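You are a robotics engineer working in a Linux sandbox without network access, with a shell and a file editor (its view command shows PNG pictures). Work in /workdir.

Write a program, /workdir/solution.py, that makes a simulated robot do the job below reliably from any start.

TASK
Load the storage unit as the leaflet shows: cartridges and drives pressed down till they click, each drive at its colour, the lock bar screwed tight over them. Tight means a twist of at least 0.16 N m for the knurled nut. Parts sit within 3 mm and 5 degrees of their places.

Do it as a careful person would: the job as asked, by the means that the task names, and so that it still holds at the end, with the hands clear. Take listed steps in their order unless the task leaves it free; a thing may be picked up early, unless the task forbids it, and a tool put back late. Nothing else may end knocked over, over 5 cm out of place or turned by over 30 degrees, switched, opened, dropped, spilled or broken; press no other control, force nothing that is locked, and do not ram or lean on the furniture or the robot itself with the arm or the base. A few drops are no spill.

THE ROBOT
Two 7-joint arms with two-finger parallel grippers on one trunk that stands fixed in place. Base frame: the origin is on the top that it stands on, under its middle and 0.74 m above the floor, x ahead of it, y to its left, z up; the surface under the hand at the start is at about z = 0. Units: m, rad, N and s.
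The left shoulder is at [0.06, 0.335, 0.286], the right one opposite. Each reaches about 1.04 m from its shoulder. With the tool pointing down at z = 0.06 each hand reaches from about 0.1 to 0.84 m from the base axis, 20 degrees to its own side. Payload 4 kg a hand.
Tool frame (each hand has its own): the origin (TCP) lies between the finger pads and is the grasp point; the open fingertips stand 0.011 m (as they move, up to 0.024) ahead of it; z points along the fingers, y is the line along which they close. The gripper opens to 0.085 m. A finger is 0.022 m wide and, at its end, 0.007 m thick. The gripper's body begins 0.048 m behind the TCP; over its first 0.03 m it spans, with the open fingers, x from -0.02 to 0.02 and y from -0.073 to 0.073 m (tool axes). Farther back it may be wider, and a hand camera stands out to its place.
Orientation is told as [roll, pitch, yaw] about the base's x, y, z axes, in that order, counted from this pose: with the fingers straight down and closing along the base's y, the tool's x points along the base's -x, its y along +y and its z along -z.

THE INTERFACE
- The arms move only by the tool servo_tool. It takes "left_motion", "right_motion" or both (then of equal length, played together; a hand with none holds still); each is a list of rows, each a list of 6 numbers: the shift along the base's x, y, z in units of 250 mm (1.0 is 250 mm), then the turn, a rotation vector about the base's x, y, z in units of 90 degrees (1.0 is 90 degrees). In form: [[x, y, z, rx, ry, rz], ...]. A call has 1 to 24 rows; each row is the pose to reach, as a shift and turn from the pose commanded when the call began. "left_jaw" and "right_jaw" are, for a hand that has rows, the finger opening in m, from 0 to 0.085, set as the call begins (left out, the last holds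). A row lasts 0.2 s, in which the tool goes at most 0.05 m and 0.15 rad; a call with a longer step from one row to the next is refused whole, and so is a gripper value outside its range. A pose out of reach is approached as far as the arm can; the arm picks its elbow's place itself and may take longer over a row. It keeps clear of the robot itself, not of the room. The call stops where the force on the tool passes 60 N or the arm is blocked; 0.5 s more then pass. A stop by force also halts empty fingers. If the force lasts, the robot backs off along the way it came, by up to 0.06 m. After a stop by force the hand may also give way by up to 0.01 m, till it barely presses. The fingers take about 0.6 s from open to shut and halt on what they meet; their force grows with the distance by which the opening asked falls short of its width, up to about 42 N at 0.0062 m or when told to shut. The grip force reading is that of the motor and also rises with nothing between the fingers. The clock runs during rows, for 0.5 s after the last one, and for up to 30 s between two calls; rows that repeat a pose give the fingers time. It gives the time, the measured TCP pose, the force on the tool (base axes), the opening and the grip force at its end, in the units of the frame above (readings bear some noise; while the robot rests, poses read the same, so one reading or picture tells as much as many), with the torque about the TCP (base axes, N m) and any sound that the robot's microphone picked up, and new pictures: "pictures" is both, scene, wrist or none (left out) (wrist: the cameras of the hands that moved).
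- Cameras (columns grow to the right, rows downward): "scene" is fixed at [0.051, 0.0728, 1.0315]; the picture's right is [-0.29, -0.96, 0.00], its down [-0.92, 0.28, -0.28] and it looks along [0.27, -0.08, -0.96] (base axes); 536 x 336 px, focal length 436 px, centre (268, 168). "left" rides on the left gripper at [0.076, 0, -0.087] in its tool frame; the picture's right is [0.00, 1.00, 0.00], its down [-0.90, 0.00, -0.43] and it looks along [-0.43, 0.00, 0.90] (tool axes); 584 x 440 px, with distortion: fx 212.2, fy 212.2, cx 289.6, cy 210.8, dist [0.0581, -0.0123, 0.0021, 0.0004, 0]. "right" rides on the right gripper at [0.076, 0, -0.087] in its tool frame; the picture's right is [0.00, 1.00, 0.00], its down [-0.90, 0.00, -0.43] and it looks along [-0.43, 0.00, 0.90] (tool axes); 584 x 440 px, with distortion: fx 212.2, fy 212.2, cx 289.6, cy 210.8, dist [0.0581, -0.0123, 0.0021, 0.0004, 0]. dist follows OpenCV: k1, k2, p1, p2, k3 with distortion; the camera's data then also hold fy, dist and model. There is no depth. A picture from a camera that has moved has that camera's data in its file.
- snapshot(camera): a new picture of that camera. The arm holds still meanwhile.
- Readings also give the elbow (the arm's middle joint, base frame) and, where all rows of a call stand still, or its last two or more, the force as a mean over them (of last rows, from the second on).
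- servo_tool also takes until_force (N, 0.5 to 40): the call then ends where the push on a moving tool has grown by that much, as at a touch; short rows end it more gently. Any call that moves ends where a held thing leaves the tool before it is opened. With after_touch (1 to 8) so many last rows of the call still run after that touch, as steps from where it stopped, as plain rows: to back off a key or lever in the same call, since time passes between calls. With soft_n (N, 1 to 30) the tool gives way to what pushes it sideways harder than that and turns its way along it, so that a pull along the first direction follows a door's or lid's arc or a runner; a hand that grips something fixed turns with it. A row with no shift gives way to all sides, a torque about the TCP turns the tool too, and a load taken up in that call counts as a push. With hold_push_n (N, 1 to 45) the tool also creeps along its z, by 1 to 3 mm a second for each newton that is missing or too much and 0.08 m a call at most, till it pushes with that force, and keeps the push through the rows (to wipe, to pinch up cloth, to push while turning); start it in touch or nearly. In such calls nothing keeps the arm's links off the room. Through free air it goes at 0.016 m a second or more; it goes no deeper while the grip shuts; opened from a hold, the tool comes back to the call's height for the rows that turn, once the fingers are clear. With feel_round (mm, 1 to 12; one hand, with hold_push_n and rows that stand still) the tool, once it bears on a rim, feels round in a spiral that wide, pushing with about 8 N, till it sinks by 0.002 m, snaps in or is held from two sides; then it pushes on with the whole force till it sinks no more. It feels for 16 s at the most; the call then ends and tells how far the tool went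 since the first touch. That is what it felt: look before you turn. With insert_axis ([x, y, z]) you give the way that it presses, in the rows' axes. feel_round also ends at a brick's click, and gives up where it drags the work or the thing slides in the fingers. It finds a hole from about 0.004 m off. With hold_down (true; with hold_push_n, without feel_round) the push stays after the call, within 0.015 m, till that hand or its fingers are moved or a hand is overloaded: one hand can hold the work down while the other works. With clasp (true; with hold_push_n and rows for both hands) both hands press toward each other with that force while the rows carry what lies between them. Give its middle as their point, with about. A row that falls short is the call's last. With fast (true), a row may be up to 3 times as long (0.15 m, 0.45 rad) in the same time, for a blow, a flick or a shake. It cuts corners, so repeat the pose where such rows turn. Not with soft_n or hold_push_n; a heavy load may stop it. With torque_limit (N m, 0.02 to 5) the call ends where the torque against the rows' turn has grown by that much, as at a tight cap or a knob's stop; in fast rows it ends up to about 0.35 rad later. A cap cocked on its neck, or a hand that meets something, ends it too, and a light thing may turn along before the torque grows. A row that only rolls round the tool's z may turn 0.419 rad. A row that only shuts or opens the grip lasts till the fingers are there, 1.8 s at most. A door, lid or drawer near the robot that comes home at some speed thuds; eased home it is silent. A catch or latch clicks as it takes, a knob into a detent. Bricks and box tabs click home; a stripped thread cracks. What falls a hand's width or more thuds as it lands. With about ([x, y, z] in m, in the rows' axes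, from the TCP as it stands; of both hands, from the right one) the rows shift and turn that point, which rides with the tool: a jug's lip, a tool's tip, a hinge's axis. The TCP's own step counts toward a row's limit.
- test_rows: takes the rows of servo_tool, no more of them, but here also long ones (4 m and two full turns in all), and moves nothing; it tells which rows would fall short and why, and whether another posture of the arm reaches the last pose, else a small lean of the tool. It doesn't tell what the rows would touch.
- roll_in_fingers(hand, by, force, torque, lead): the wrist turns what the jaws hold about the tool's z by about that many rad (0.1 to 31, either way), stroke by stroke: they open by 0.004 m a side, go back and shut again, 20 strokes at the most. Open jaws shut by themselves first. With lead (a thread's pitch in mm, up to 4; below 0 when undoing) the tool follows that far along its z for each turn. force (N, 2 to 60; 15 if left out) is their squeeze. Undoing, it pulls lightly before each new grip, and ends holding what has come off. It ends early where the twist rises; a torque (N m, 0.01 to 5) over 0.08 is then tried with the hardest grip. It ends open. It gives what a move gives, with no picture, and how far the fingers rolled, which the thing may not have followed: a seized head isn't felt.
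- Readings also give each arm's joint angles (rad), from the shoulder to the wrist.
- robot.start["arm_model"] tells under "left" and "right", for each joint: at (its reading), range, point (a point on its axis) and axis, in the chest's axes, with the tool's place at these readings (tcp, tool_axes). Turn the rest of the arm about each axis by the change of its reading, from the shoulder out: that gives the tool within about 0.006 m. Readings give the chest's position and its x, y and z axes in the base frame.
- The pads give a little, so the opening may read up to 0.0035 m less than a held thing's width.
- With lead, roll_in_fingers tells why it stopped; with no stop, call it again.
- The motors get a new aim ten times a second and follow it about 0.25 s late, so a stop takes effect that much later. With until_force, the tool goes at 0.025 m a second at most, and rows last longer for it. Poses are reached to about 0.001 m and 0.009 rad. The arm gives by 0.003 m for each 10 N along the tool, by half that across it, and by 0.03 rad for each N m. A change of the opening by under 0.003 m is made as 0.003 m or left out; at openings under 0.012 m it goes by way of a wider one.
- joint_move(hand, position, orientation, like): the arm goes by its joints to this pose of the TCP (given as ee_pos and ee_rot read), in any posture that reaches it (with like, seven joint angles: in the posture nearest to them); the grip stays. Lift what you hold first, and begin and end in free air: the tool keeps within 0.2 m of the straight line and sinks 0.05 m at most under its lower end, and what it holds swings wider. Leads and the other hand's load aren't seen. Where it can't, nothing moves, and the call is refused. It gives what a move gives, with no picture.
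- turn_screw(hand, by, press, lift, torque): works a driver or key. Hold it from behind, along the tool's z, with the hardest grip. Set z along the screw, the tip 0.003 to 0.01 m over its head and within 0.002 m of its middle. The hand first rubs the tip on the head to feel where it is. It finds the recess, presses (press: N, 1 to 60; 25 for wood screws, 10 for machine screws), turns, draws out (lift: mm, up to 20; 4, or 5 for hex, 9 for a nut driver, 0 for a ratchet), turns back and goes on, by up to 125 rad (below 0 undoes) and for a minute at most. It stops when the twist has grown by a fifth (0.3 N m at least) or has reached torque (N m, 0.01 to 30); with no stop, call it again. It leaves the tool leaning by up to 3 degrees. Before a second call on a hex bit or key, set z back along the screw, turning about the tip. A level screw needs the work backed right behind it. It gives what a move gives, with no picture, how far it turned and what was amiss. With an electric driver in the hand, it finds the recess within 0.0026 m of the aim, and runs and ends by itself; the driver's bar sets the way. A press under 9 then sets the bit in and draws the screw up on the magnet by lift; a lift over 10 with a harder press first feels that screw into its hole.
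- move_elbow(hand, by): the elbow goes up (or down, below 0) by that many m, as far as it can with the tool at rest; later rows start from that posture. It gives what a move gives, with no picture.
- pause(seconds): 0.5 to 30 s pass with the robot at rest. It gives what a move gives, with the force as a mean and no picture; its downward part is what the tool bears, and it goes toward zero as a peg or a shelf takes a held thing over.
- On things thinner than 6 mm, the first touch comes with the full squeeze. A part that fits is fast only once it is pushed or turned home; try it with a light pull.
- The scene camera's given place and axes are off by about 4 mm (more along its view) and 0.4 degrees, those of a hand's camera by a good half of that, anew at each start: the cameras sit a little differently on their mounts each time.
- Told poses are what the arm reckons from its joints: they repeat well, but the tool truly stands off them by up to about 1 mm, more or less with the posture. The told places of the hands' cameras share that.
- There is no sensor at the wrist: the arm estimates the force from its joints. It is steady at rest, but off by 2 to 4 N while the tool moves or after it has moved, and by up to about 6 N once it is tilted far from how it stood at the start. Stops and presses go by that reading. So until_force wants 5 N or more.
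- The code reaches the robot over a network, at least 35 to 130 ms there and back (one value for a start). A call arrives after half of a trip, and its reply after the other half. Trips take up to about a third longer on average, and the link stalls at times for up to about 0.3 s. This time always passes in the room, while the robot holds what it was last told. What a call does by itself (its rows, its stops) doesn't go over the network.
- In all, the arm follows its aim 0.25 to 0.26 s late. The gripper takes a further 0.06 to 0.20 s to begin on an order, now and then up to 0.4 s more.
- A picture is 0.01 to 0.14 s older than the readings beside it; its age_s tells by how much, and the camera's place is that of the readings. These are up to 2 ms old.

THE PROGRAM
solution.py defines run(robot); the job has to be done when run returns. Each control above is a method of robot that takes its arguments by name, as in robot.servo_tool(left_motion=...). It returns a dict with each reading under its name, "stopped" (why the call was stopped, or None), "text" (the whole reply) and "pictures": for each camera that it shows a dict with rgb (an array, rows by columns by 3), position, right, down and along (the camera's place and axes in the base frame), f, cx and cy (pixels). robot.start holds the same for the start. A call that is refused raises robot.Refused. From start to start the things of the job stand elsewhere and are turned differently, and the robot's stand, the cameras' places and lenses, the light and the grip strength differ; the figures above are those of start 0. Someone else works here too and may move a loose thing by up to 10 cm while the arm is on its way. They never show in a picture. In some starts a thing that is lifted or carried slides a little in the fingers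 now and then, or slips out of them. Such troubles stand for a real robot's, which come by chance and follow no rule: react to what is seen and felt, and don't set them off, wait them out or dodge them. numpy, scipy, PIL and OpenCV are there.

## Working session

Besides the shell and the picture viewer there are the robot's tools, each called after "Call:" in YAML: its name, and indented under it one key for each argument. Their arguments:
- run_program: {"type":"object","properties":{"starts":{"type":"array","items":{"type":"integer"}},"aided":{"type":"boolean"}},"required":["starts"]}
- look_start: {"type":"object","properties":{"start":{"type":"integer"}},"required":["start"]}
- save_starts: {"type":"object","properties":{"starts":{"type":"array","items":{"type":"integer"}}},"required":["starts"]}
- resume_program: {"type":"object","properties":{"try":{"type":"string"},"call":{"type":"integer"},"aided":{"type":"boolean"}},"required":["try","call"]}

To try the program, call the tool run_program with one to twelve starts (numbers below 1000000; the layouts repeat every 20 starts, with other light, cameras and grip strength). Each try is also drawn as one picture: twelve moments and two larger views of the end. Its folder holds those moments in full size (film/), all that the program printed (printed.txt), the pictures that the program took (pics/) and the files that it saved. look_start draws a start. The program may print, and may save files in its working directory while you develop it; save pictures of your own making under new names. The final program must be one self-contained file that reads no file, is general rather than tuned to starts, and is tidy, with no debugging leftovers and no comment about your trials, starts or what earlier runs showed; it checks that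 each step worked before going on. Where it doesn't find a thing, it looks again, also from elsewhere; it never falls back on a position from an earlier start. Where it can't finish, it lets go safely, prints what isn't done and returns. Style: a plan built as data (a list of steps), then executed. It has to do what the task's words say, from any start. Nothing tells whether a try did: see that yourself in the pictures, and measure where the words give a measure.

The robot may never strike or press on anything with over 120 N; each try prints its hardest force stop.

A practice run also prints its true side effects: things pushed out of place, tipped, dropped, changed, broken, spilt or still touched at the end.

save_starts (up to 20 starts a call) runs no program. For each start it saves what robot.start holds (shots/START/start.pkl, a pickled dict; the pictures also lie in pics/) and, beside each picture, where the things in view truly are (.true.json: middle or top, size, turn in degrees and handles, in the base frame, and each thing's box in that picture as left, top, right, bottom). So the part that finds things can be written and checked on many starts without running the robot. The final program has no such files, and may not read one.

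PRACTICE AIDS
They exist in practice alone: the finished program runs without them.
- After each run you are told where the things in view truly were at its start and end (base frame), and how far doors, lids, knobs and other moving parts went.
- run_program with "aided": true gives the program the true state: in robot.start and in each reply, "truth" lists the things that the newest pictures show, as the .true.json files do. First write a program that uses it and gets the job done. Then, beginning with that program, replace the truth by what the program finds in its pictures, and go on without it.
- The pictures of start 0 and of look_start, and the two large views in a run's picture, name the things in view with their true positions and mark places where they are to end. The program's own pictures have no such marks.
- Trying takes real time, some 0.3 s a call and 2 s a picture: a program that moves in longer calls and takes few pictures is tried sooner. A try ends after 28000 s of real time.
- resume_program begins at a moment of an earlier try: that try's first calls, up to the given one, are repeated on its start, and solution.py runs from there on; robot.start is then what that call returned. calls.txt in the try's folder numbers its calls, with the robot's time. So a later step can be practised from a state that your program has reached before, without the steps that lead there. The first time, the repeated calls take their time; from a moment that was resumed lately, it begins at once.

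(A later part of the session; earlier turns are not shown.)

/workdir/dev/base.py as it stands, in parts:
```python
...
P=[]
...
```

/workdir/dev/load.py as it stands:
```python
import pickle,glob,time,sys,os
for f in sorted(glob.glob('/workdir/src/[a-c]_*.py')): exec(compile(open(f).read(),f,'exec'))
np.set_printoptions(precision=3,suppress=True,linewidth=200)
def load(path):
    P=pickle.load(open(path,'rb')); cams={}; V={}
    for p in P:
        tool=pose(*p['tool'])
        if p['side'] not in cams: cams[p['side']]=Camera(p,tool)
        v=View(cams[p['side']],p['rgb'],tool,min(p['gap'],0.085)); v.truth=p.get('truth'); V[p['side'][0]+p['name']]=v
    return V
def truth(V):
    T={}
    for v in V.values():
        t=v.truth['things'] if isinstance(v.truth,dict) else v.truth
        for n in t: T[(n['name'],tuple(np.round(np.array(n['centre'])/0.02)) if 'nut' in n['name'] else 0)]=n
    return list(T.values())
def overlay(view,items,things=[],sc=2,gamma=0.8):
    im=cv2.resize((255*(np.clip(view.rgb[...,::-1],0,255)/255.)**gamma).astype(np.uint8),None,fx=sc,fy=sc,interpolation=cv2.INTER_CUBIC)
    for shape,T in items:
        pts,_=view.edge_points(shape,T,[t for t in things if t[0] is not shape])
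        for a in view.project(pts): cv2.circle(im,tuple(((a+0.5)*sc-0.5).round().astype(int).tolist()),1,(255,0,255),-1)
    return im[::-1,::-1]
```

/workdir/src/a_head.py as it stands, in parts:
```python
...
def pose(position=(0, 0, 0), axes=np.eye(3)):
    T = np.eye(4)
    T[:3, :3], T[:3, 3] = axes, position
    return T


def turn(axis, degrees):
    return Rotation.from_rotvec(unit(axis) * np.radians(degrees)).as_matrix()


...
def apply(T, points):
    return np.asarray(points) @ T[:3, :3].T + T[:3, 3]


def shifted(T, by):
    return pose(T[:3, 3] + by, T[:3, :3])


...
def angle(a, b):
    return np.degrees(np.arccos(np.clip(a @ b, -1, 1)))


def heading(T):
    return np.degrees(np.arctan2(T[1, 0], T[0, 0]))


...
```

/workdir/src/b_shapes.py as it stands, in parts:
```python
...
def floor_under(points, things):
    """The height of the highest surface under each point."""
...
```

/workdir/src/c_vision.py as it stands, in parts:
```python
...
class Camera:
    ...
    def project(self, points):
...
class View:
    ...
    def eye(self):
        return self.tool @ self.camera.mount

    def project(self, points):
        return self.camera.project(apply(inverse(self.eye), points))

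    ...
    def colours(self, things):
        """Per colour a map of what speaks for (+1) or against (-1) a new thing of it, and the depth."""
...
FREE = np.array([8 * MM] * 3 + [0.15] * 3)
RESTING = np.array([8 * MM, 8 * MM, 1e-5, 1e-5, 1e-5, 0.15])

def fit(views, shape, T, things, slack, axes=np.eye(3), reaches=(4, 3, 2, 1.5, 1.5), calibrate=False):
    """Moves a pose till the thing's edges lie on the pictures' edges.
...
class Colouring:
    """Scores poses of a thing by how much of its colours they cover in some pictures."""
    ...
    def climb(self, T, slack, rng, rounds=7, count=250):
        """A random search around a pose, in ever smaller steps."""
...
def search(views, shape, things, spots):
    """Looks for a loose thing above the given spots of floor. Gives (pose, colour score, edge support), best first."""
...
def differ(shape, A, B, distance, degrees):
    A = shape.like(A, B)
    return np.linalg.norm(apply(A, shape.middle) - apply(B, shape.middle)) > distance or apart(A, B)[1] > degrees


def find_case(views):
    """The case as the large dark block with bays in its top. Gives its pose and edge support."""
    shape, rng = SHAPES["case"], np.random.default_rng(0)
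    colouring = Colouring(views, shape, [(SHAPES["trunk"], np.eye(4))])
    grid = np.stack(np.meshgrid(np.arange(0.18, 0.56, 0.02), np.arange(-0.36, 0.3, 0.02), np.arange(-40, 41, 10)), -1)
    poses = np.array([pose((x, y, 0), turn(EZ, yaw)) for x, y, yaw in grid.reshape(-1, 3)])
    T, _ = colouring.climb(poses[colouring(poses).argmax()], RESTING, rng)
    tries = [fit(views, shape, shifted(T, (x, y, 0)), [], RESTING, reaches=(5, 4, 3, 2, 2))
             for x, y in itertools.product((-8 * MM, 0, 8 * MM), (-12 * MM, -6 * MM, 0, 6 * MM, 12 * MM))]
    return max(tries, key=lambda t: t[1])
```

View /workdir/tmp/a.png

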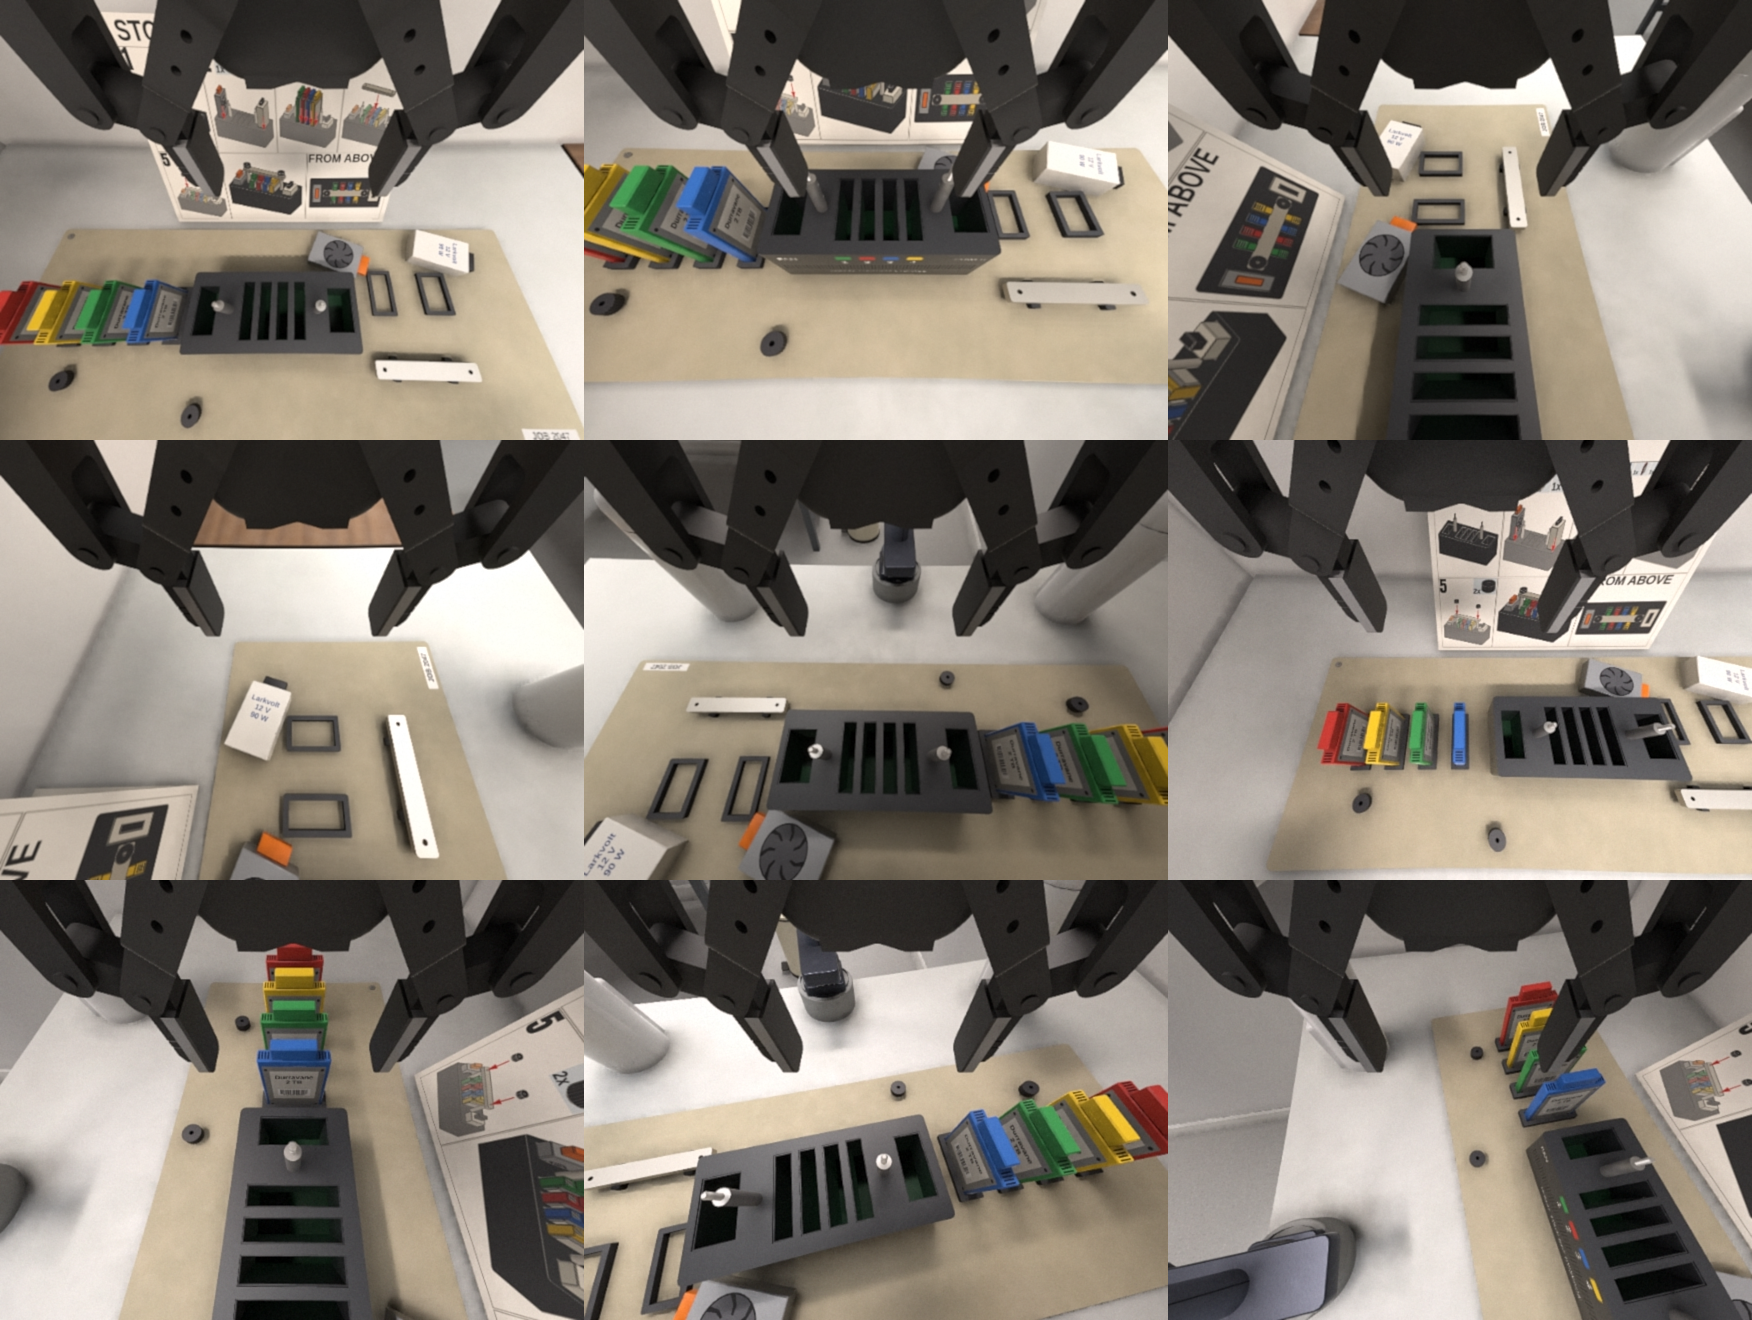

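```bash
cd /workdir && python3 - <<'E'
import re
s=open('src/c_vision.py').read()
i=s.index('def find_case(views)')
s=s[:i]+'''def fit_case(views, T, things):
    """The edge fit of the case, also begun a little aside, since its bays look alike."""
    best = fit(views, SHAPES["case"], T, things, RESTING, reaches=(5, 4, 3, 2, 1.5))
    for _ in range(3):
        if best[1] > 0.9:
            break
        starts = [shifted(best[0], (x * MM, y * MM, 0)) for x in (-9, 0, 9) for y in (-24, -12, 0, 12, 24)]
        found = max((fit(views, SHAPES["case"], start, things, RESTING, reaches=(6, 4, 3, 2, 1.5)) for start in starts),
                    key=lambda f: f[1])
        if found[1] < best[1] + 0.01:
            break
        best = found
    return best


def find_case(views):
    """The case as the large dark block with bays in its top. Gives its pose and edge support."""
    colouring = Colouring(views, SHAPES["case"], [(SHAPES["trunk"], np.eye(4))])
    grid = itertools.product(np.arange(0.18, 0.56, 0.02), np.arange(-0.36, 0.3, 0.02), range(-40, 41, 10))
    poses = np.array([pose((x, y, 0), turn(EZ, yaw)) for x, y, yaw in grid])
    T, _ = colouring.climb(poses[colouring(poses).argmax()], RESTING, np.random.default_rng(0))
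    return fit_case(views, T, [])


def calibrate(views, T, things):
    """Measures where the camera sits on the tool, from views of the case with the hand turned differently."""
    singly = [fit_case([view], T, things)[0] for view in views]
    rows = np.vstack([np.c_[np.eye(2), -view.tool[:2, :2]] for view in views])
    solution = np.linalg.lstsq(rows, np.concatenate([S[:2, 3] for S in singly]), rcond=None)[0]
    camera = views[0].camera
    camera.mount = shifted(camera.mount, (*solution[2:], 0))
    return fit(views, SHAPES["case"], pose((*solution[:2], 0), singly[0][:3, :3]), things, RESTING,
               reaches=(3, 3, 2, 2, 1.5, 1.5), calibrate=True)
'''
open('src/c_vision.py','w').write(s)
E
cat > tmp/t1.py <<'E'
exec(open('dev/load.py').read())
out={}
for s in (20,21,22,23,25,26,28,32,33,34,35,36):
    V=load(f'runs/008_start{s}/P.pkl'); tr=truth(V); c=np.array([t for t in tr if 'case' in t['name']][0]['centre'])
    t0=time.time(); line=f'{s}'
    for h,names in (('r','ADBC'),('l','ABC')):
        T,sup=find_case([V[h+'A']]); line+=f' | {h} {((T[:3,3]-c)*1e3)[:2].round(1)} {sup:.2f}'
        vs=[V[h+n] for n in names]; m0=vs[0].camera.mount.copy()
        line+=' '+str([round(float(fit_case([v],T,[])[1]),2) for v in vs])
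        T,sup=calibrate(vs,T,[])
        m=vs[0].camera.mount
        line+=f' cal {((T[:3,3]-c)*1e3)[:2].round(2)} {heading(T):.2f} {sup:.2f} d{((m-m0)[:3,3]*1e3).round(1)}'
        out[s,h]=(m,T)
    print(line,f'{time.time()-t0:.1f}s')
pickle.dump(out,open('tmp/cal.pkl','wb'))
E
python3 tmp/t1.py
```

```text
20 | r [-0.7  0.8] 0.99 [0.99, 0.98, 0.93, 0.95] cal [0.97 0.57] -0.03 0.96 d[-1.   0.3  0.2] | l [ 1.5 -1.6] 0.94 [0.94, 0.97, 0.96] cal [-0.03 -0.75] -0.13 0.96 d[ 0.5  1.6 -0.5] 2.0s
21 | r [ 1.  -4.2] 0.88 [0.88, 0.68, 0.68, 0.73] cal [0.43 0.61] -0.04 0.92 d[ 0.8  3.6 -2.8] | l [ 0.1 -1.2] 0.91 [0.91, 0.97, 0.96] cal [-0.81  0.19] -0.09 0.95 d[0.7 0.3 0.2] 7.2s
22 | r [ 2.7 -1.5] 0.86 [0.86, 0.75, 0.68, 0.76] cal [-0.21  0.36] 0.19 0.98 d[ 2.5  0.6 -3.5] | l [0.8 0.8] 0.70 [0.7, 0.57, 0.6] cal [-0.44  0.3 ] -0.06 0.92 d[ 2.2  1.7 -4.3] 8.1s
23 | r [3.7 1.7] 0.98 [0.98, 0.91, 0.93, 0.96] cal [ 0.22 -0.06] -0.25 0.95 d[ 2.2 -1.6 -1.3] | l [-2.6  1.1] 0.79 [0.78, 0.69, 0.7] cal [-1.1   0.04] 0.14 0.97 d[ 0.3  1.5 -3.2] 5.6s
25 | r [-6.1  1.5] 0.95 [0.95, 0.82, 0.7, 0.9] cal [ 0.07 -0.11] 0.07 0.95 d[-6.5 -0.7  1.7] | l [-3.7  0.6] 0.88 [0.88, 0.77, 0.81] cal [0.24 0.1 ] -0.11 0.91 d[-3.1 -1.2  1.5] 10.7s
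26 | r [-1.4 -1.3] 0.91 [0.91, 0.86, 0.85, 0.94] cal [-0.5   0.33] 0.24 0.87 d[-2.4  0.9  0.4] | l [1.6 2.7] 0.80 [0.8, 0.64, 0.74] cal [0.26 0.07] 0.34 0.96 d[ 1.3  0.4 -3.7] 5.9s
28 | r [-3.3  1.1] 0.89 [0.88, 0.69, 0.68, 0.78] cal [-0.02  0.44] 0.11 0.95 d[-3.3 -0.6 -3.1] | l [1.5 2. ] 0.95 [0.95, 0.97, 0.94] cal [-0.41  0.27] -0.29 0.95 d[ 0.8  0.3 -0.3] 4.5s
32 | r [0.2 1.4] 0.97 [0.97, 0.92, 0.88, 0.93] cal [ 0.24 -0.1 ] -0.12 0.92 d[-0.1 -0.6 -0.5] | l [ 2.1 -0.2] 0.95 [0.95, 0.8, 0.86] cal [ 0.39 -1.49] -0.01 0.95 d[ 0.8 -0.7 -1.8] 3.8s
33 | r [-4.   3.7] 0.99 [0.99, 0.97, 0.96, 0.99] cal [-0.26 -0.29] 0.08 0.98 d[-1.9 -1.9  0.5] | l [-5.  -0.2] 0.93 [0.93, 0.82, 0.79] cal [0.01 0.06] 0.11 0.95 d[-4.3  0.7  1.7] 7.0s
34 | r [ 1.8 -2. ] 0.91 [0.92, 0.84, 0.71, 0.83] cal [-0.22  0.14] 0.07 0.94 d[ 1.   2.4 -2.6] | l [ 4.6 -0.2] 0.94 [0.94, 0.96, 0.93] cal [ 1.14 -0.07] 0.37 0.94 d[ 5.4  1.5 -1.1] 5.0s
35 | r [ 1.1 -1.9] 0.90 [0.9, 0.7, 0.75, 0.7] cal [0.16 0.54] 0.02 0.93 d[ 1.8  3.4 -2.8] | l [-1.1  0.8] 0.88 [0.88, 0.73, 0.67] cal [ 0.33 -0.4 ] 0.01 0.96 d[-0.6 -0.1 -3.7] 8.1s
36 | r [-0.4 -2.8] 0.89 [0.88, 0.7, 0.62, 0.72] cal [-0.18 -0.26] -0.08 0.94 d[-2.2  2.7 -3.8] | l [-1.7  2.2] 0.85 [0.85, 0.74, 0.8] cal [-0.62  0.24] -0.41 0.95 d[-0.6  0.3 -2.4] 7.2s
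```

```bash
cd /workdir && python3 - <<'E'
s=open('src/c_vision.py').read()
s=s.replace('''def fit_case(views, T, things):
    """The edge fit of the case, also begun a little aside, since its bays look alike."""
    best = fit(views, SHAPES["case"], T, things, RESTING, reaches=(5, 4, 3, 2, 1.5))''','''def fit_case(views, T, things, slack=RESTING):
    """The edge fit of the case, also begun a little aside, since its bays look alike."""
    best = fit(views, SHAPES["case"], T, things, slack, reaches=(5, 4, 3, 2, 1.5))''')
s=s.replace('''start, things, RESTING, reaches=(6, 4, 3, 2, 1.5)) for''','''start, things, slack, reaches=(6, 4, 3, 2, 1.5)) for''')
s=s.replace("if best[1] > 0.9:","if best[1] > 0.85:")
s=s.replace("return fit_case(views, T, [])","return fit_case(views, T, [], UPRIGHT)")
s=s.replace("fit_case([view], T, things)[0]","fit_case([view], T, things, UPRIGHT)[0]")
s=s.replace("camera.mount = shifted(camera.mount, (*solution[2:], 0))","camera.mount = shifted(camera.mount, (*solution[2:], np.mean([S[2, 3] for S in singly])))")
s=s.replace('''RESTING = np.array([8 * MM, 8 * MM, 1e-5, 1e-5, 1e-5, 0.15])''','''UPRIGHT = np.array([8 * MM] * 3 + [1e-5, 1e-5, 0.15])
RESTING = np.array([8 * MM, 8 * MM, 1e-5, 1e-5, 1e-5, 0.15])''')
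open('src/c_vision.py','w').write(s)
E
sed -i 's/fit_case(\[v\],T,\[\])/fit_case([v],T,[],UPRIGHT)/' tmp/t1.py; python3 tmp/t1.py
cat >> dev/load.py <<'E'
def calibrated(s):
    V=load(f'runs/008_start{s}/P.pkl'); cal=pickle.load(open('tmp/cal.pkl','rb'))
    for h in 'rl': V[h+'A'].camera.mount=cal[s,h][0]
    case=cal[s,'r'][1]; board=pose(case[:3,3])
    things=[(SHAPES['table'],np.eye(4)),(SHAPES['trunk'],np.eye(4)),(SHAPES['board'],board),(SHAPES['leaflet'],board@LEAFLET_ON_BOARD),(SHAPES['case'],case)]
    return V,case,things
STARTS=(20,21,22,23,25,26,28,32,33,34,35,36)
E
cat > tmp/t2.py <<'E'
exec(open('dev/load.py').read())
pal=np.array([(0,0,0),(0,0,0),(90,90,90),(200,120,200),(255,255,255),(0,140,255),(0,0,255),(0,255,255),(0,200,0),(255,80,0)])
rows=[]
for s in map(int,sys.argv[1].split(',')):
    V,case,things=calibrated(s); row=[]
    for k in sys.argv[2].split(','):
        v=V[k]; maps,depth=v.colours(things)
        m=np.maximum(maps,0)[2:]; im=np.clip(np.tensordot(m,pal[2:],(0,0)),0,255)
        small=cv2.resize(v.rgb,depth.shape[::-1],interpolation=cv2.INTER_AREA)[...,::-1]
        row+=[small[::-1,::-1],im[::-1,::-1]]
    rows.append(np.hstack(row)); print(s,v.board)
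cv2.imwrite('tmp/a.png',np.vstack(rows).astype(np.uint8))
E
python3 tmp/t2.py 20,21,22,23,25,26 rA,rE,lA
```

```text
20 | r [-0.7  0.7] 0.99 [0.99, 0.98, 0.93, 0.95] cal [0.97 0.57] -0.03 0.96 d[-1.   0.3  0.2] | l [ 1.5 -1.7] 0.94 [0.93, 0.97, 0.96] cal [-0.03 -0.75] -0.13 0.96 d[ 0.5  1.6 -0.5] 1.7s
21 | r [ 0.9 -4. ] 0.96 [0.96, 0.91, 0.84, 0.93] cal [0.43 0.62] -0.04 0.92 d[ 0.8  3.6 -2.8] | l [-0.  -0.7] 0.92 [0.92, 0.97, 0.96] cal [-0.8   0.19] -0.09 0.95 d[0.7 0.3 0.2] 2.8s
22 | r [ 2.6 -1.3] 0.98 [0.98, 1.0, 0.95, 0.97] cal [-0.21  0.36] 0.19 0.98 d[ 2.5  0.6 -3.5] | l [ 1.  -1.4] 0.95 [0.95, 0.9, 0.92] cal [-0.44  0.3 ] -0.06 0.92 d[ 2.3  1.7 -4.3] 1.8s
23 | r [3.7 1.8] 0.98 [0.98, 0.93, 0.93, 0.96] cal [ 0.22 -0.06] -0.25 0.95 d[ 2.2 -1.6 -1.3] | l [-2.4 -1.2] 0.97 [0.97, 0.99, 0.96] cal [-1.11  0.04] 0.14 0.97 d[ 0.3  1.5 -3.2] 2.5s
25 | r [-6.2  1.5] 0.97 [0.97, 0.91, 0.92, 0.97] cal [ 0.07 -0.11] 0.07 0.95 d[-6.5 -0.7  1.7] | l [-3.8  1. ] 0.89 [0.89, 0.9, 0.93] cal [0.25 0.1 ] -0.11 0.91 d[-3.1 -1.2  1.5] 6.3s
26 | r [-1.4 -1.3] 0.91 [0.91, 0.86, 0.85, 0.95] cal [-0.5   0.32] 0.24 0.87 d[-2.4  0.9  0.4] | l [1.9 0.7] 0.98 [0.98, 0.97, 0.93] cal [0.26 0.07] 0.34 0.96 d[ 1.3  0.4 -3.7] 2.2s
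28 | r [-3.3  1.3] 0.99 [0.99, 0.93, 0.89, 0.95] cal [-0.02  0.44] 0.11 0.95 d[-3.3 -0.6 -3.1] | l [1.7 1.2] 0.95 [0.95, 0.97, 0.94] cal [-0.41  0.27] -0.30 0.95 d[ 0.8  0.3 -0.3] 1.5s
32 | r [0.2 1.5] 0.97 [0.97, 0.89, 0.88, 0.93] cal [ 0.24 -0.1 ] -0.12 0.92 d[-0.1 -0.6 -0.5] | l [ 2.1 -0.5] 0.95 [0.95, 0.98, 0.94] cal [ 0.39 -1.49] -0.01 0.95 d[ 0.8 -0.7 -1.8] 1.8s
33 | r [-4.   3.6] 0.99 [0.99, 0.96, 0.96, 0.99] cal [-0.26 -0.29] 0.08 0.98 d[-1.9 -1.9  0.5] | l [-5.1  0.2] 0.93 [0.93, 0.98, 0.97] cal [0.01 0.06] 0.11 0.95 d[-4.3  0.7  1.7] 6.1s
34 | r [ 1.8 -1.7] 0.94 [0.94, 0.96, 0.93, 0.93] cal [-0.22  0.14] 0.07 0.94 d[ 1.   2.4 -2.6] | l [ 4.8 -1.1] 0.93 [0.93, 0.96, 0.93] cal [ 1.14 -0.07] 0.37 0.94 d[ 5.4  1.5 -1.1] 3.1s
35 | r [ 1.  -1.7] 0.97 [0.97, 0.84, 0.98, 0.83] cal [0.17 0.54] 0.02 0.93 d[ 1.8  3.4 -2.8] | l [-0.9 -0.9] 0.96 [0.96, 0.98, 0.96] cal [ 0.33 -0.4 ] 0.01 0.96 d[-0.6 -0.1 -3.7] 3.4s
36 | r [-0.4 -2.7] 0.98 [0.98, 0.95, 0.9, 0.96] cal [-0.18 -0.26] -0.08 0.94 d[-2.1  2.7 -3.8] | l [-1.5  0.3] 0.94 [0.94, 0.95, 0.96] cal [-0.62  0.24] -0.41 0.95 d[-0.6  0.3 -2.4] 1.8s
20 [176.5 188.5 172.5]
21 [197.75 179.5  154.5 ]
22 [179.5  178.25 156.75]
23 [188.75 179.   158.5 ]
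25 [193.   173.   146.75]
26 [190.5  184.   159.75]
```

View /workdir/tmp/a.png

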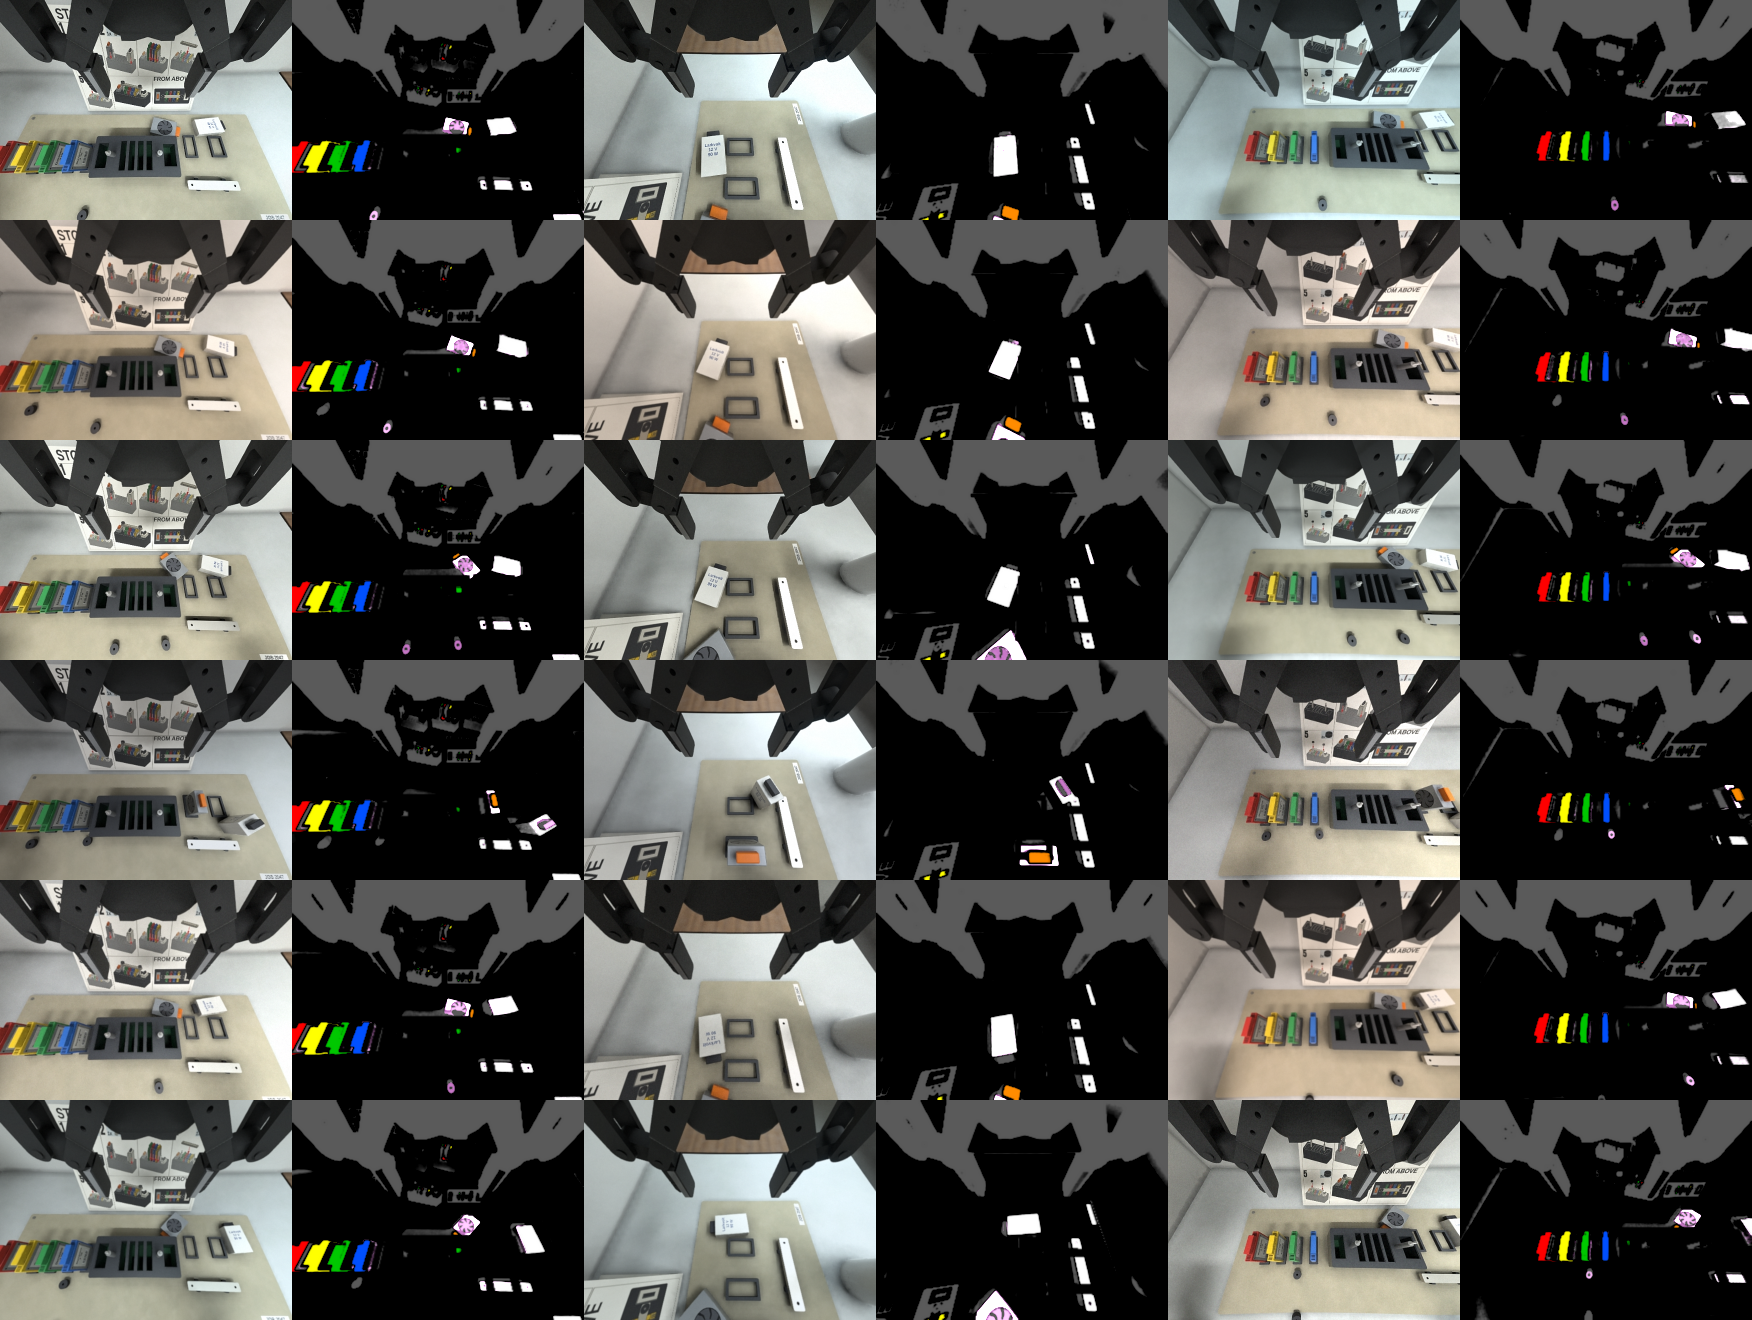

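```bash
cd /workdir && cat > tmp/t3.py <<'E'
exec(open('dev/load.py').read())
NAMES={'fan':'fan cartridge','power':'power cartridge','bar':'lock bar','nut 1':'knurled nut','nut 2':'knurled nut',**{c:c+' drive caddy' for c in DRIVES}}
def spots_for(things,step=0.007):
    g=np.stack(np.meshgrid(np.arange(0.08,0.56,step),np.arange(-0.55,0.45,step),[0.0]),-1).reshape(-1,3)
    g[:,2]=floor_under(g,things); return g[g[:,2]<0.1]
out={}
for s in (map(int,sys.argv[1].split(',')) if len(sys.argv)>1 else STARTS):
    V,case,things=calibrated(s); tr=truth(V); spots=spots_for(things); line=f'{s}'; items=[]
    for name,keys in [(c,('lA','lF')) for c in DRIVES]+[('fan',('rA','rB','rE')),('power',('rA','rB','rE')),('bar',('rA','rB','rE')),('nut 1',('rC','lC','lF')),('nut 2',('rC','lC','lF'))]:
        t0=time.time(); shape=SHAPES[name]
        f=search([V[k] for k in keys],shape,things,spots); T,col,sup=f[0]
        mid=apply(T,shape.middle); cs=np.array([t['centre'] for t in tr if t['name']==NAMES[name]]); d=(mid-cs)*1e3; d=d[np.linalg.norm(d,axis=1).argmin()]
        other=[g for g in f if differ(shape,g[0],T,0.01,25)]
        print(s,name,d.round(1),f'tilt {angle(T[:3,2],EZ):.0f} col {col:.2f} sup {sup:.2f}', f'next {other[0][1]:.2f} {other[0][2]:.2f}' if other else '',f'{time.time()-t0:.1f}s')
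        things=things+[(shape,T)]; out[s,name]=T; items.append((shape,T))
    cv2.imwrite(f'tmp/o{s}.png',np.vstack([np.hstack([overlay(V[k],items,things,sc=1) for k in ks]) for ks in (('rA','rB','rE'),('rC','lA','lF'))]))
pickle.dump(out,open('tmp/poses.pkl','wb'))
E
python3 tmp/t3.py 20,21,23,25
```

```text
20 green [-3.3 -4.  -1.3] tilt 5 col 0.47 sup 0.72 next 0.48 0.52 1.5s
20 red [ 1.9  1.4 -2.2] tilt 2 col 0.57 sup 0.91 next 0.64 0.83 1.5s
20 blue [ 0.8 -0.7 -0.2] tilt 0 col 0.84 sup 0.91 next 0.68 0.46 1.5s
20 yellow [ 0.5 -0.9 -0.2] tilt 0 col 0.63 sup 0.95 next 0.65 0.48 1.5s
20 fan [ 0.6  0.7 -0.1] tilt 90 col 0.42 sup 0.80 next 0.40 0.59 3.0s
20 power [ 1.3  0.5 -3. ] tilt 91 col 0.54 sup 0.97 next 0.56 0.60 3.6s
20 bar [ 1.1  0.5 -0. ] tilt 0 col 0.61 sup 0.89 next 0.59 0.58 3.3s
20 nut 1 [ 218.  -181.1    6.7] tilt 48 col 0.53 sup 0.21 next 0.48 0.21 1.6s
20 nut 2 [-0.5  2.2 -4.4] tilt 23 col 0.37 sup 0.88 next 0.37 0.73 1.4s
21 green [-1.4 -0.1 -0.2] tilt 0 col 0.49 sup 0.81 next 0.49 0.50 1.3s
21 red [-0.5 -0.5 -0.2] tilt 0 col 0.54 sup 0.90 next 0.60 0.82 1.4s
21 blue [-1.5  0.  -0.2] tilt 0 col 0.86 sup 0.88 next 0.25 0.51 1.3s
21 yellow [-0.8  0.  -0.2] tilt 0 col 0.62 sup 0.92 next 0.71 0.80 1.4s
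21 fan [ 1.6 -0.5 -3.3] tilt 86 col 0.49 sup 0.80 next 0.46 0.39 2.8s
21 power [-0.1  1.5 -0.1] tilt 90 col 0.53 sup 0.85 next 0.52 0.73 3.7s
21 bar [-0.3  0.5 -0.7] tilt 6 col 0.69 sup 0.97 next 0.61 0.49 3.1s
21 nut 1 [-0.   0.9 -0. ] tilt 0 col 0.72 sup 0.78 next 0.75 0.63 1.6s
21 nut 2 [ 204.2 -175.3   -2.1] tilt 123 col 0.66 sup 0.12 next 0.66 0.11 1.7s
23 green [-2.4 -0.2 -0.2] tilt 0 col 0.71 sup 0.83 next 0.62 0.76 1.6s
23 red [-0.5  3.1 -7.7] tilt 1 col 0.50 sup 0.96 next 0.47 0.66 1.4s
23 blue [-2.5  0.3  0.6] tilt 1 col 0.87 sup 0.96 next 0.81 0.57 1.5s
23 yellow [-0.9  1.6 -4.4] tilt 0 col 0.50 sup 0.93 next 0.54 0.53 1.5s
23 fan [-0.4  0.1 -0.1] tilt 0 col 0.13 sup 0.88 next -0.17 0.38 3.1s
23 power [-128.  -258.   -30.2] tilt 90 col 0.00 sup 0.00 next 0.00 0.00 3.2s
23 bar [-0.9  0.3 -0. ] tilt 180 col 0.66 sup 0.85 next 0.60 0.51 3.1s
23 nut 1 [-2.   0.2  0. ] tilt 0 col 0.71 sup 0.63 next 0.74 0.51 1.6s
23 nut 2 [-0.3  2.5 -4.3] tilt 3 col 0.43 sup 0.82 next 0.43 0.57 1.6s
25 green [-0.8 -1.5 -0.2] tilt 0 col 0.59 sup 0.69 next 0.60 0.46 1.5s
25 red [ 0.2 -0.9 -0.2] tilt 0 col 0.57 sup 0.76 next 0.51 0.56 1.6s
25 blue [-0.2 -0.4 -0.2] tilt 0 col 0.82 sup 0.82 next 0.66 0.50 1.6s
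25 yellow [ 0.4  0.1 -0.2] tilt 0 col 0.73 sup 0.77 next 0.73 0.41 1.6s
25 fan [ 0.2  0.2 -0.1] tilt 90 col 0.41 sup 0.69 next 0.42 0.46 3.3s
25 power [ 0.1 -1.  -0.1] tilt 90 col 0.79 sup 0.89 next 0.76 0.48 3.6s
25 bar [-0.3 -0.4 -0.4] tilt 5 col 0.65 sup 0.93 next 0.61 0.60 3.1s
25 nut 1 [202.   24.3   6.7] tilt 33 col 0.63 sup 0.13 next 0.50 0.21 1.6s
25 nut 2 [-22.5 243.8   2.7] tilt 90 col 0.56 sup 0.18 next 0.52 0.18 1.5s
```

```bash
cd /workdir && cat > tmp/t4.py <<'E'
exec(open('dev/load.py').read())
def crop(view,items,centre,half,sc,things=[]):
    im=overlay(view,items,things,sc=sc,gamma=1)[::-1,::-1]; u,v=((view.project(np.array([centre]))[0]+0.5)*sc).astype(int); h=half*sc
    im=cv2.copyMakeBorder(np.ascontiguousarray(im),h,h,h,h,cv2.BORDER_CONSTANT); u=np.clip(u,0,im.shape[1]-2*h); v=np.clip(v,0,im.shape[0]-2*h)
    return im[v:v+2*h,u:u+2*h][::-1,::-1]
if __name__=='__main__':
  rows=[]
  for s in (20,21,23,25):
    V,case,things=calibrated(s); tr=truth(V); row=[]
    for t in tr:
        if 'nut' in t['name']:
            T=pose(np.array(t['centre'])-(0,0,0.007))
            for k in ('rD','rC','lF'): row.append(crop(V[k],[(SHAPES['nut 1'],T)],t['centre'],24,6))
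    rows.append(np.hstack(row))
  cv2.imwrite('tmp/a.png',np.vstack(rows))
E
python3 tmp/t4.py
```

```text
(no output)
```

View /workdir/tmp/a.png

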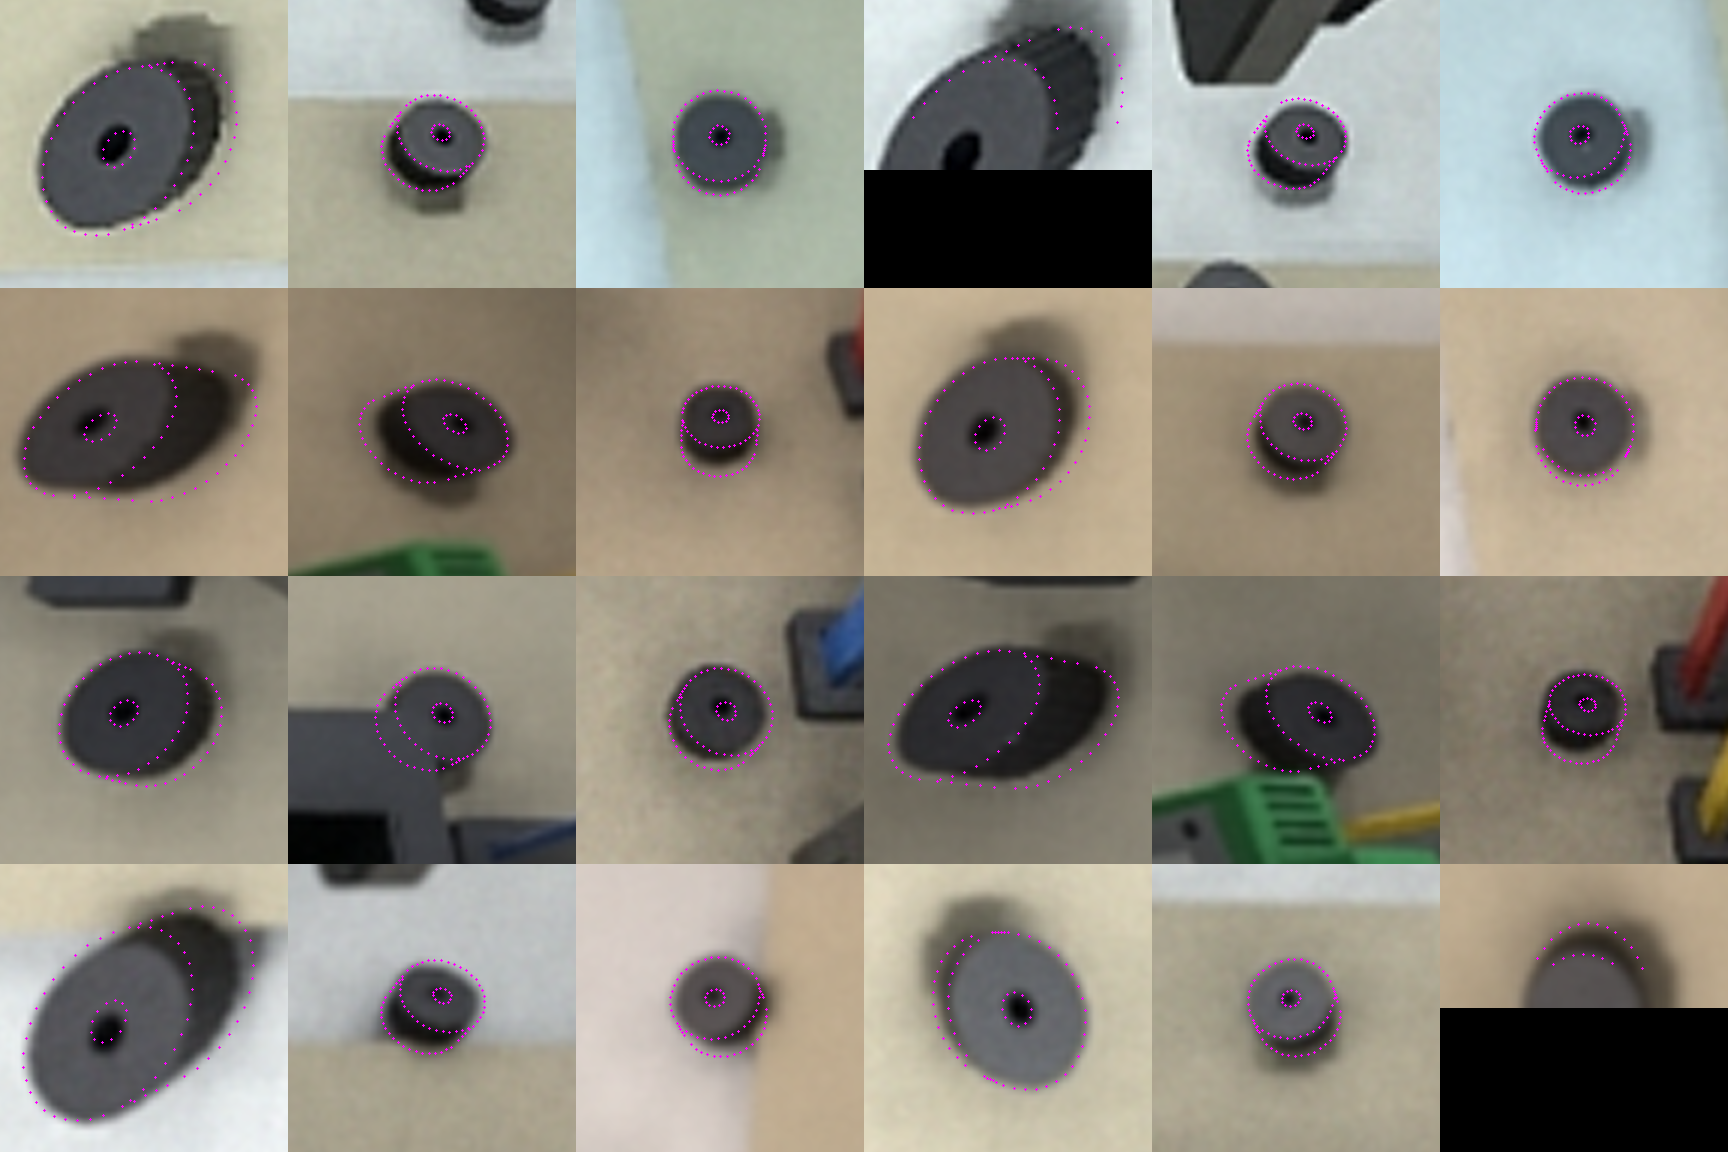

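View /workdir/tmp/o23.png

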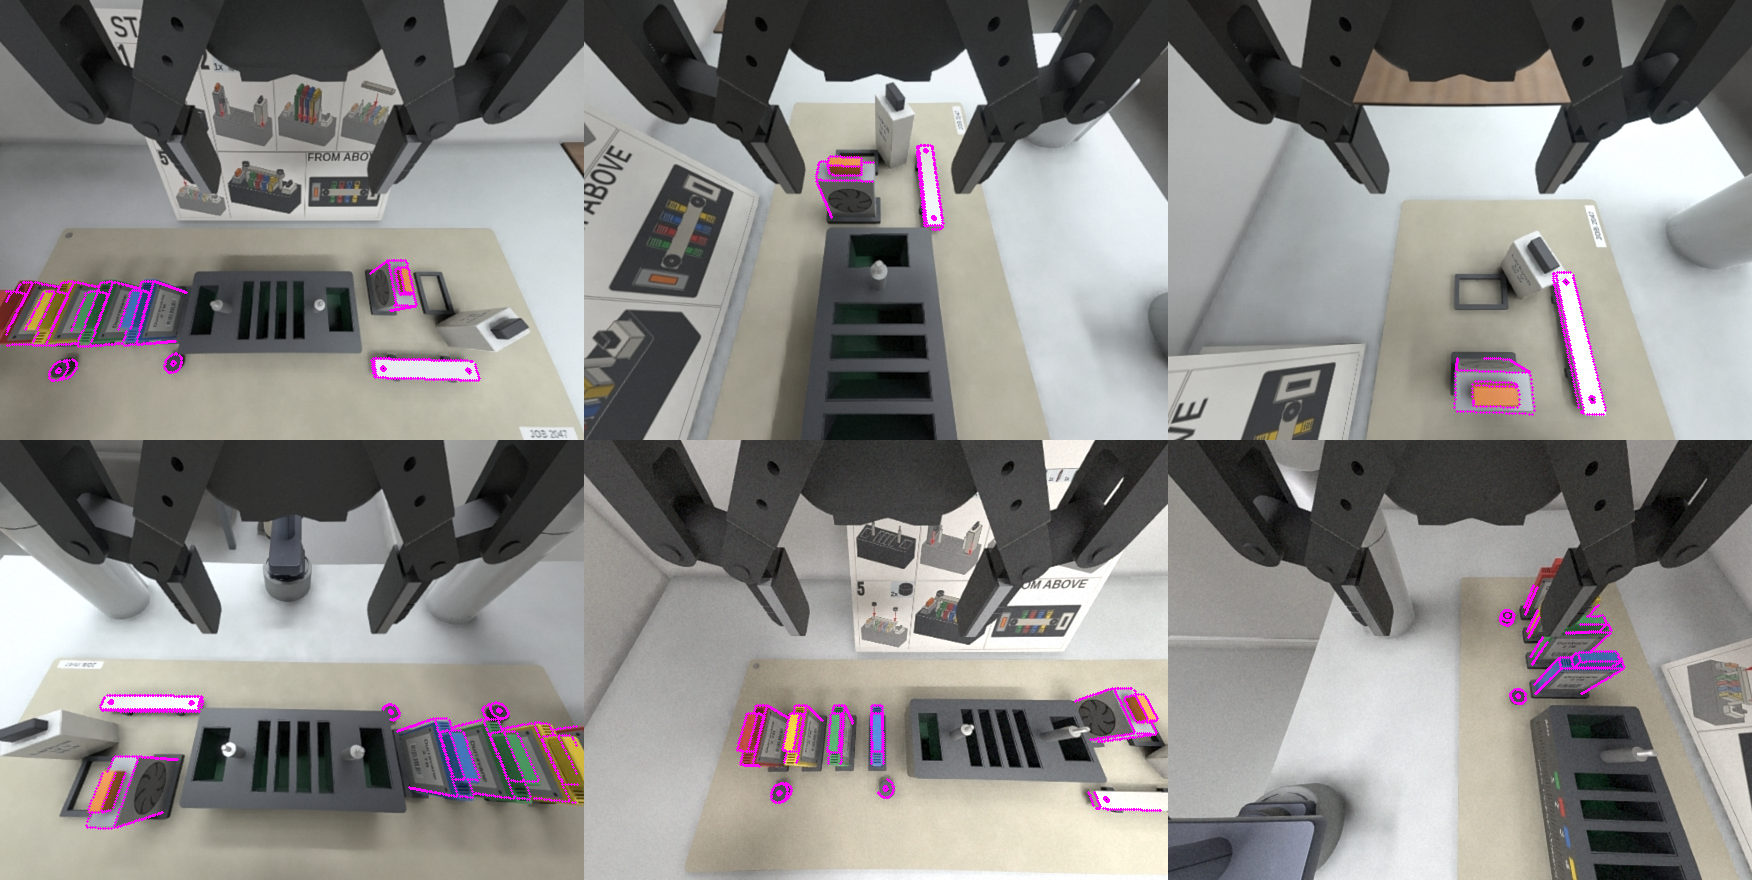

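```bash
cd /workdir && python3 - <<'E'
exec(open('dev/load.py').read())
P=pickle.load(open('runs/005_start9/P.pkl','rb')); print([p['name'] for p in P])
print(os.listdir('runs/005_start9/film'))
ims=[p['rgb'][::-1,::-1,::-1] for p in P if 'nut' in p['name']]
ims=[cv2.resize((255*(i[120:340,170:420]/255.)**0.6).astype(np.uint8),None,fx=2.4,fy=2.4,interpolation=cv2.INTER_CUBIC) for i in ims]
s=cv2.imread('shots/9/pics/000_scene.png') if os.path.exists('shots/9/pics/000_scene.png') else None
print(os.listdir('shots/9/pics'))
ims.append(cv2.resize((255*(s[205:260,215:277]/255.)**0.6).astype(np.uint8),ims[0].shape[1::-1],interpolation=cv2.INTER_CUBIC))
while len(ims)%3: ims.append(ims[0]*0)
cv2.imwrite('tmp/a.png',np.vstack([np.hstack(ims[i:i+3]) for i in range(0,len(ims),3)]))
E
```

```text
['fan', 'pow', 'green', 'red', 'blue', 'yellow', 'bar pre', 'bar grip', 'bar hi', 'bar above', 'bar down', 'bar done', 'nut pre', 'nut grip', 'nut above', 'nut down', 'nut rolled', 'nut rolled', 'nut rolled', 'nut done']
['02_50s.png', '07_202s.png', '04_100s.png', '03_75s.png', '11_570s.png', '09_309s.png', '10_383s.png', '00_0s.png', '06_149s.png', '01_27s.png', '08_250s.png', '05_126s.png']
['000_scene.png', '000_left.json', '000_left.png', '000_scene.json', '000_scene.true.json', '000_right.true.json', '000_right.png', '000_left.true.json', '000_right.json']
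```

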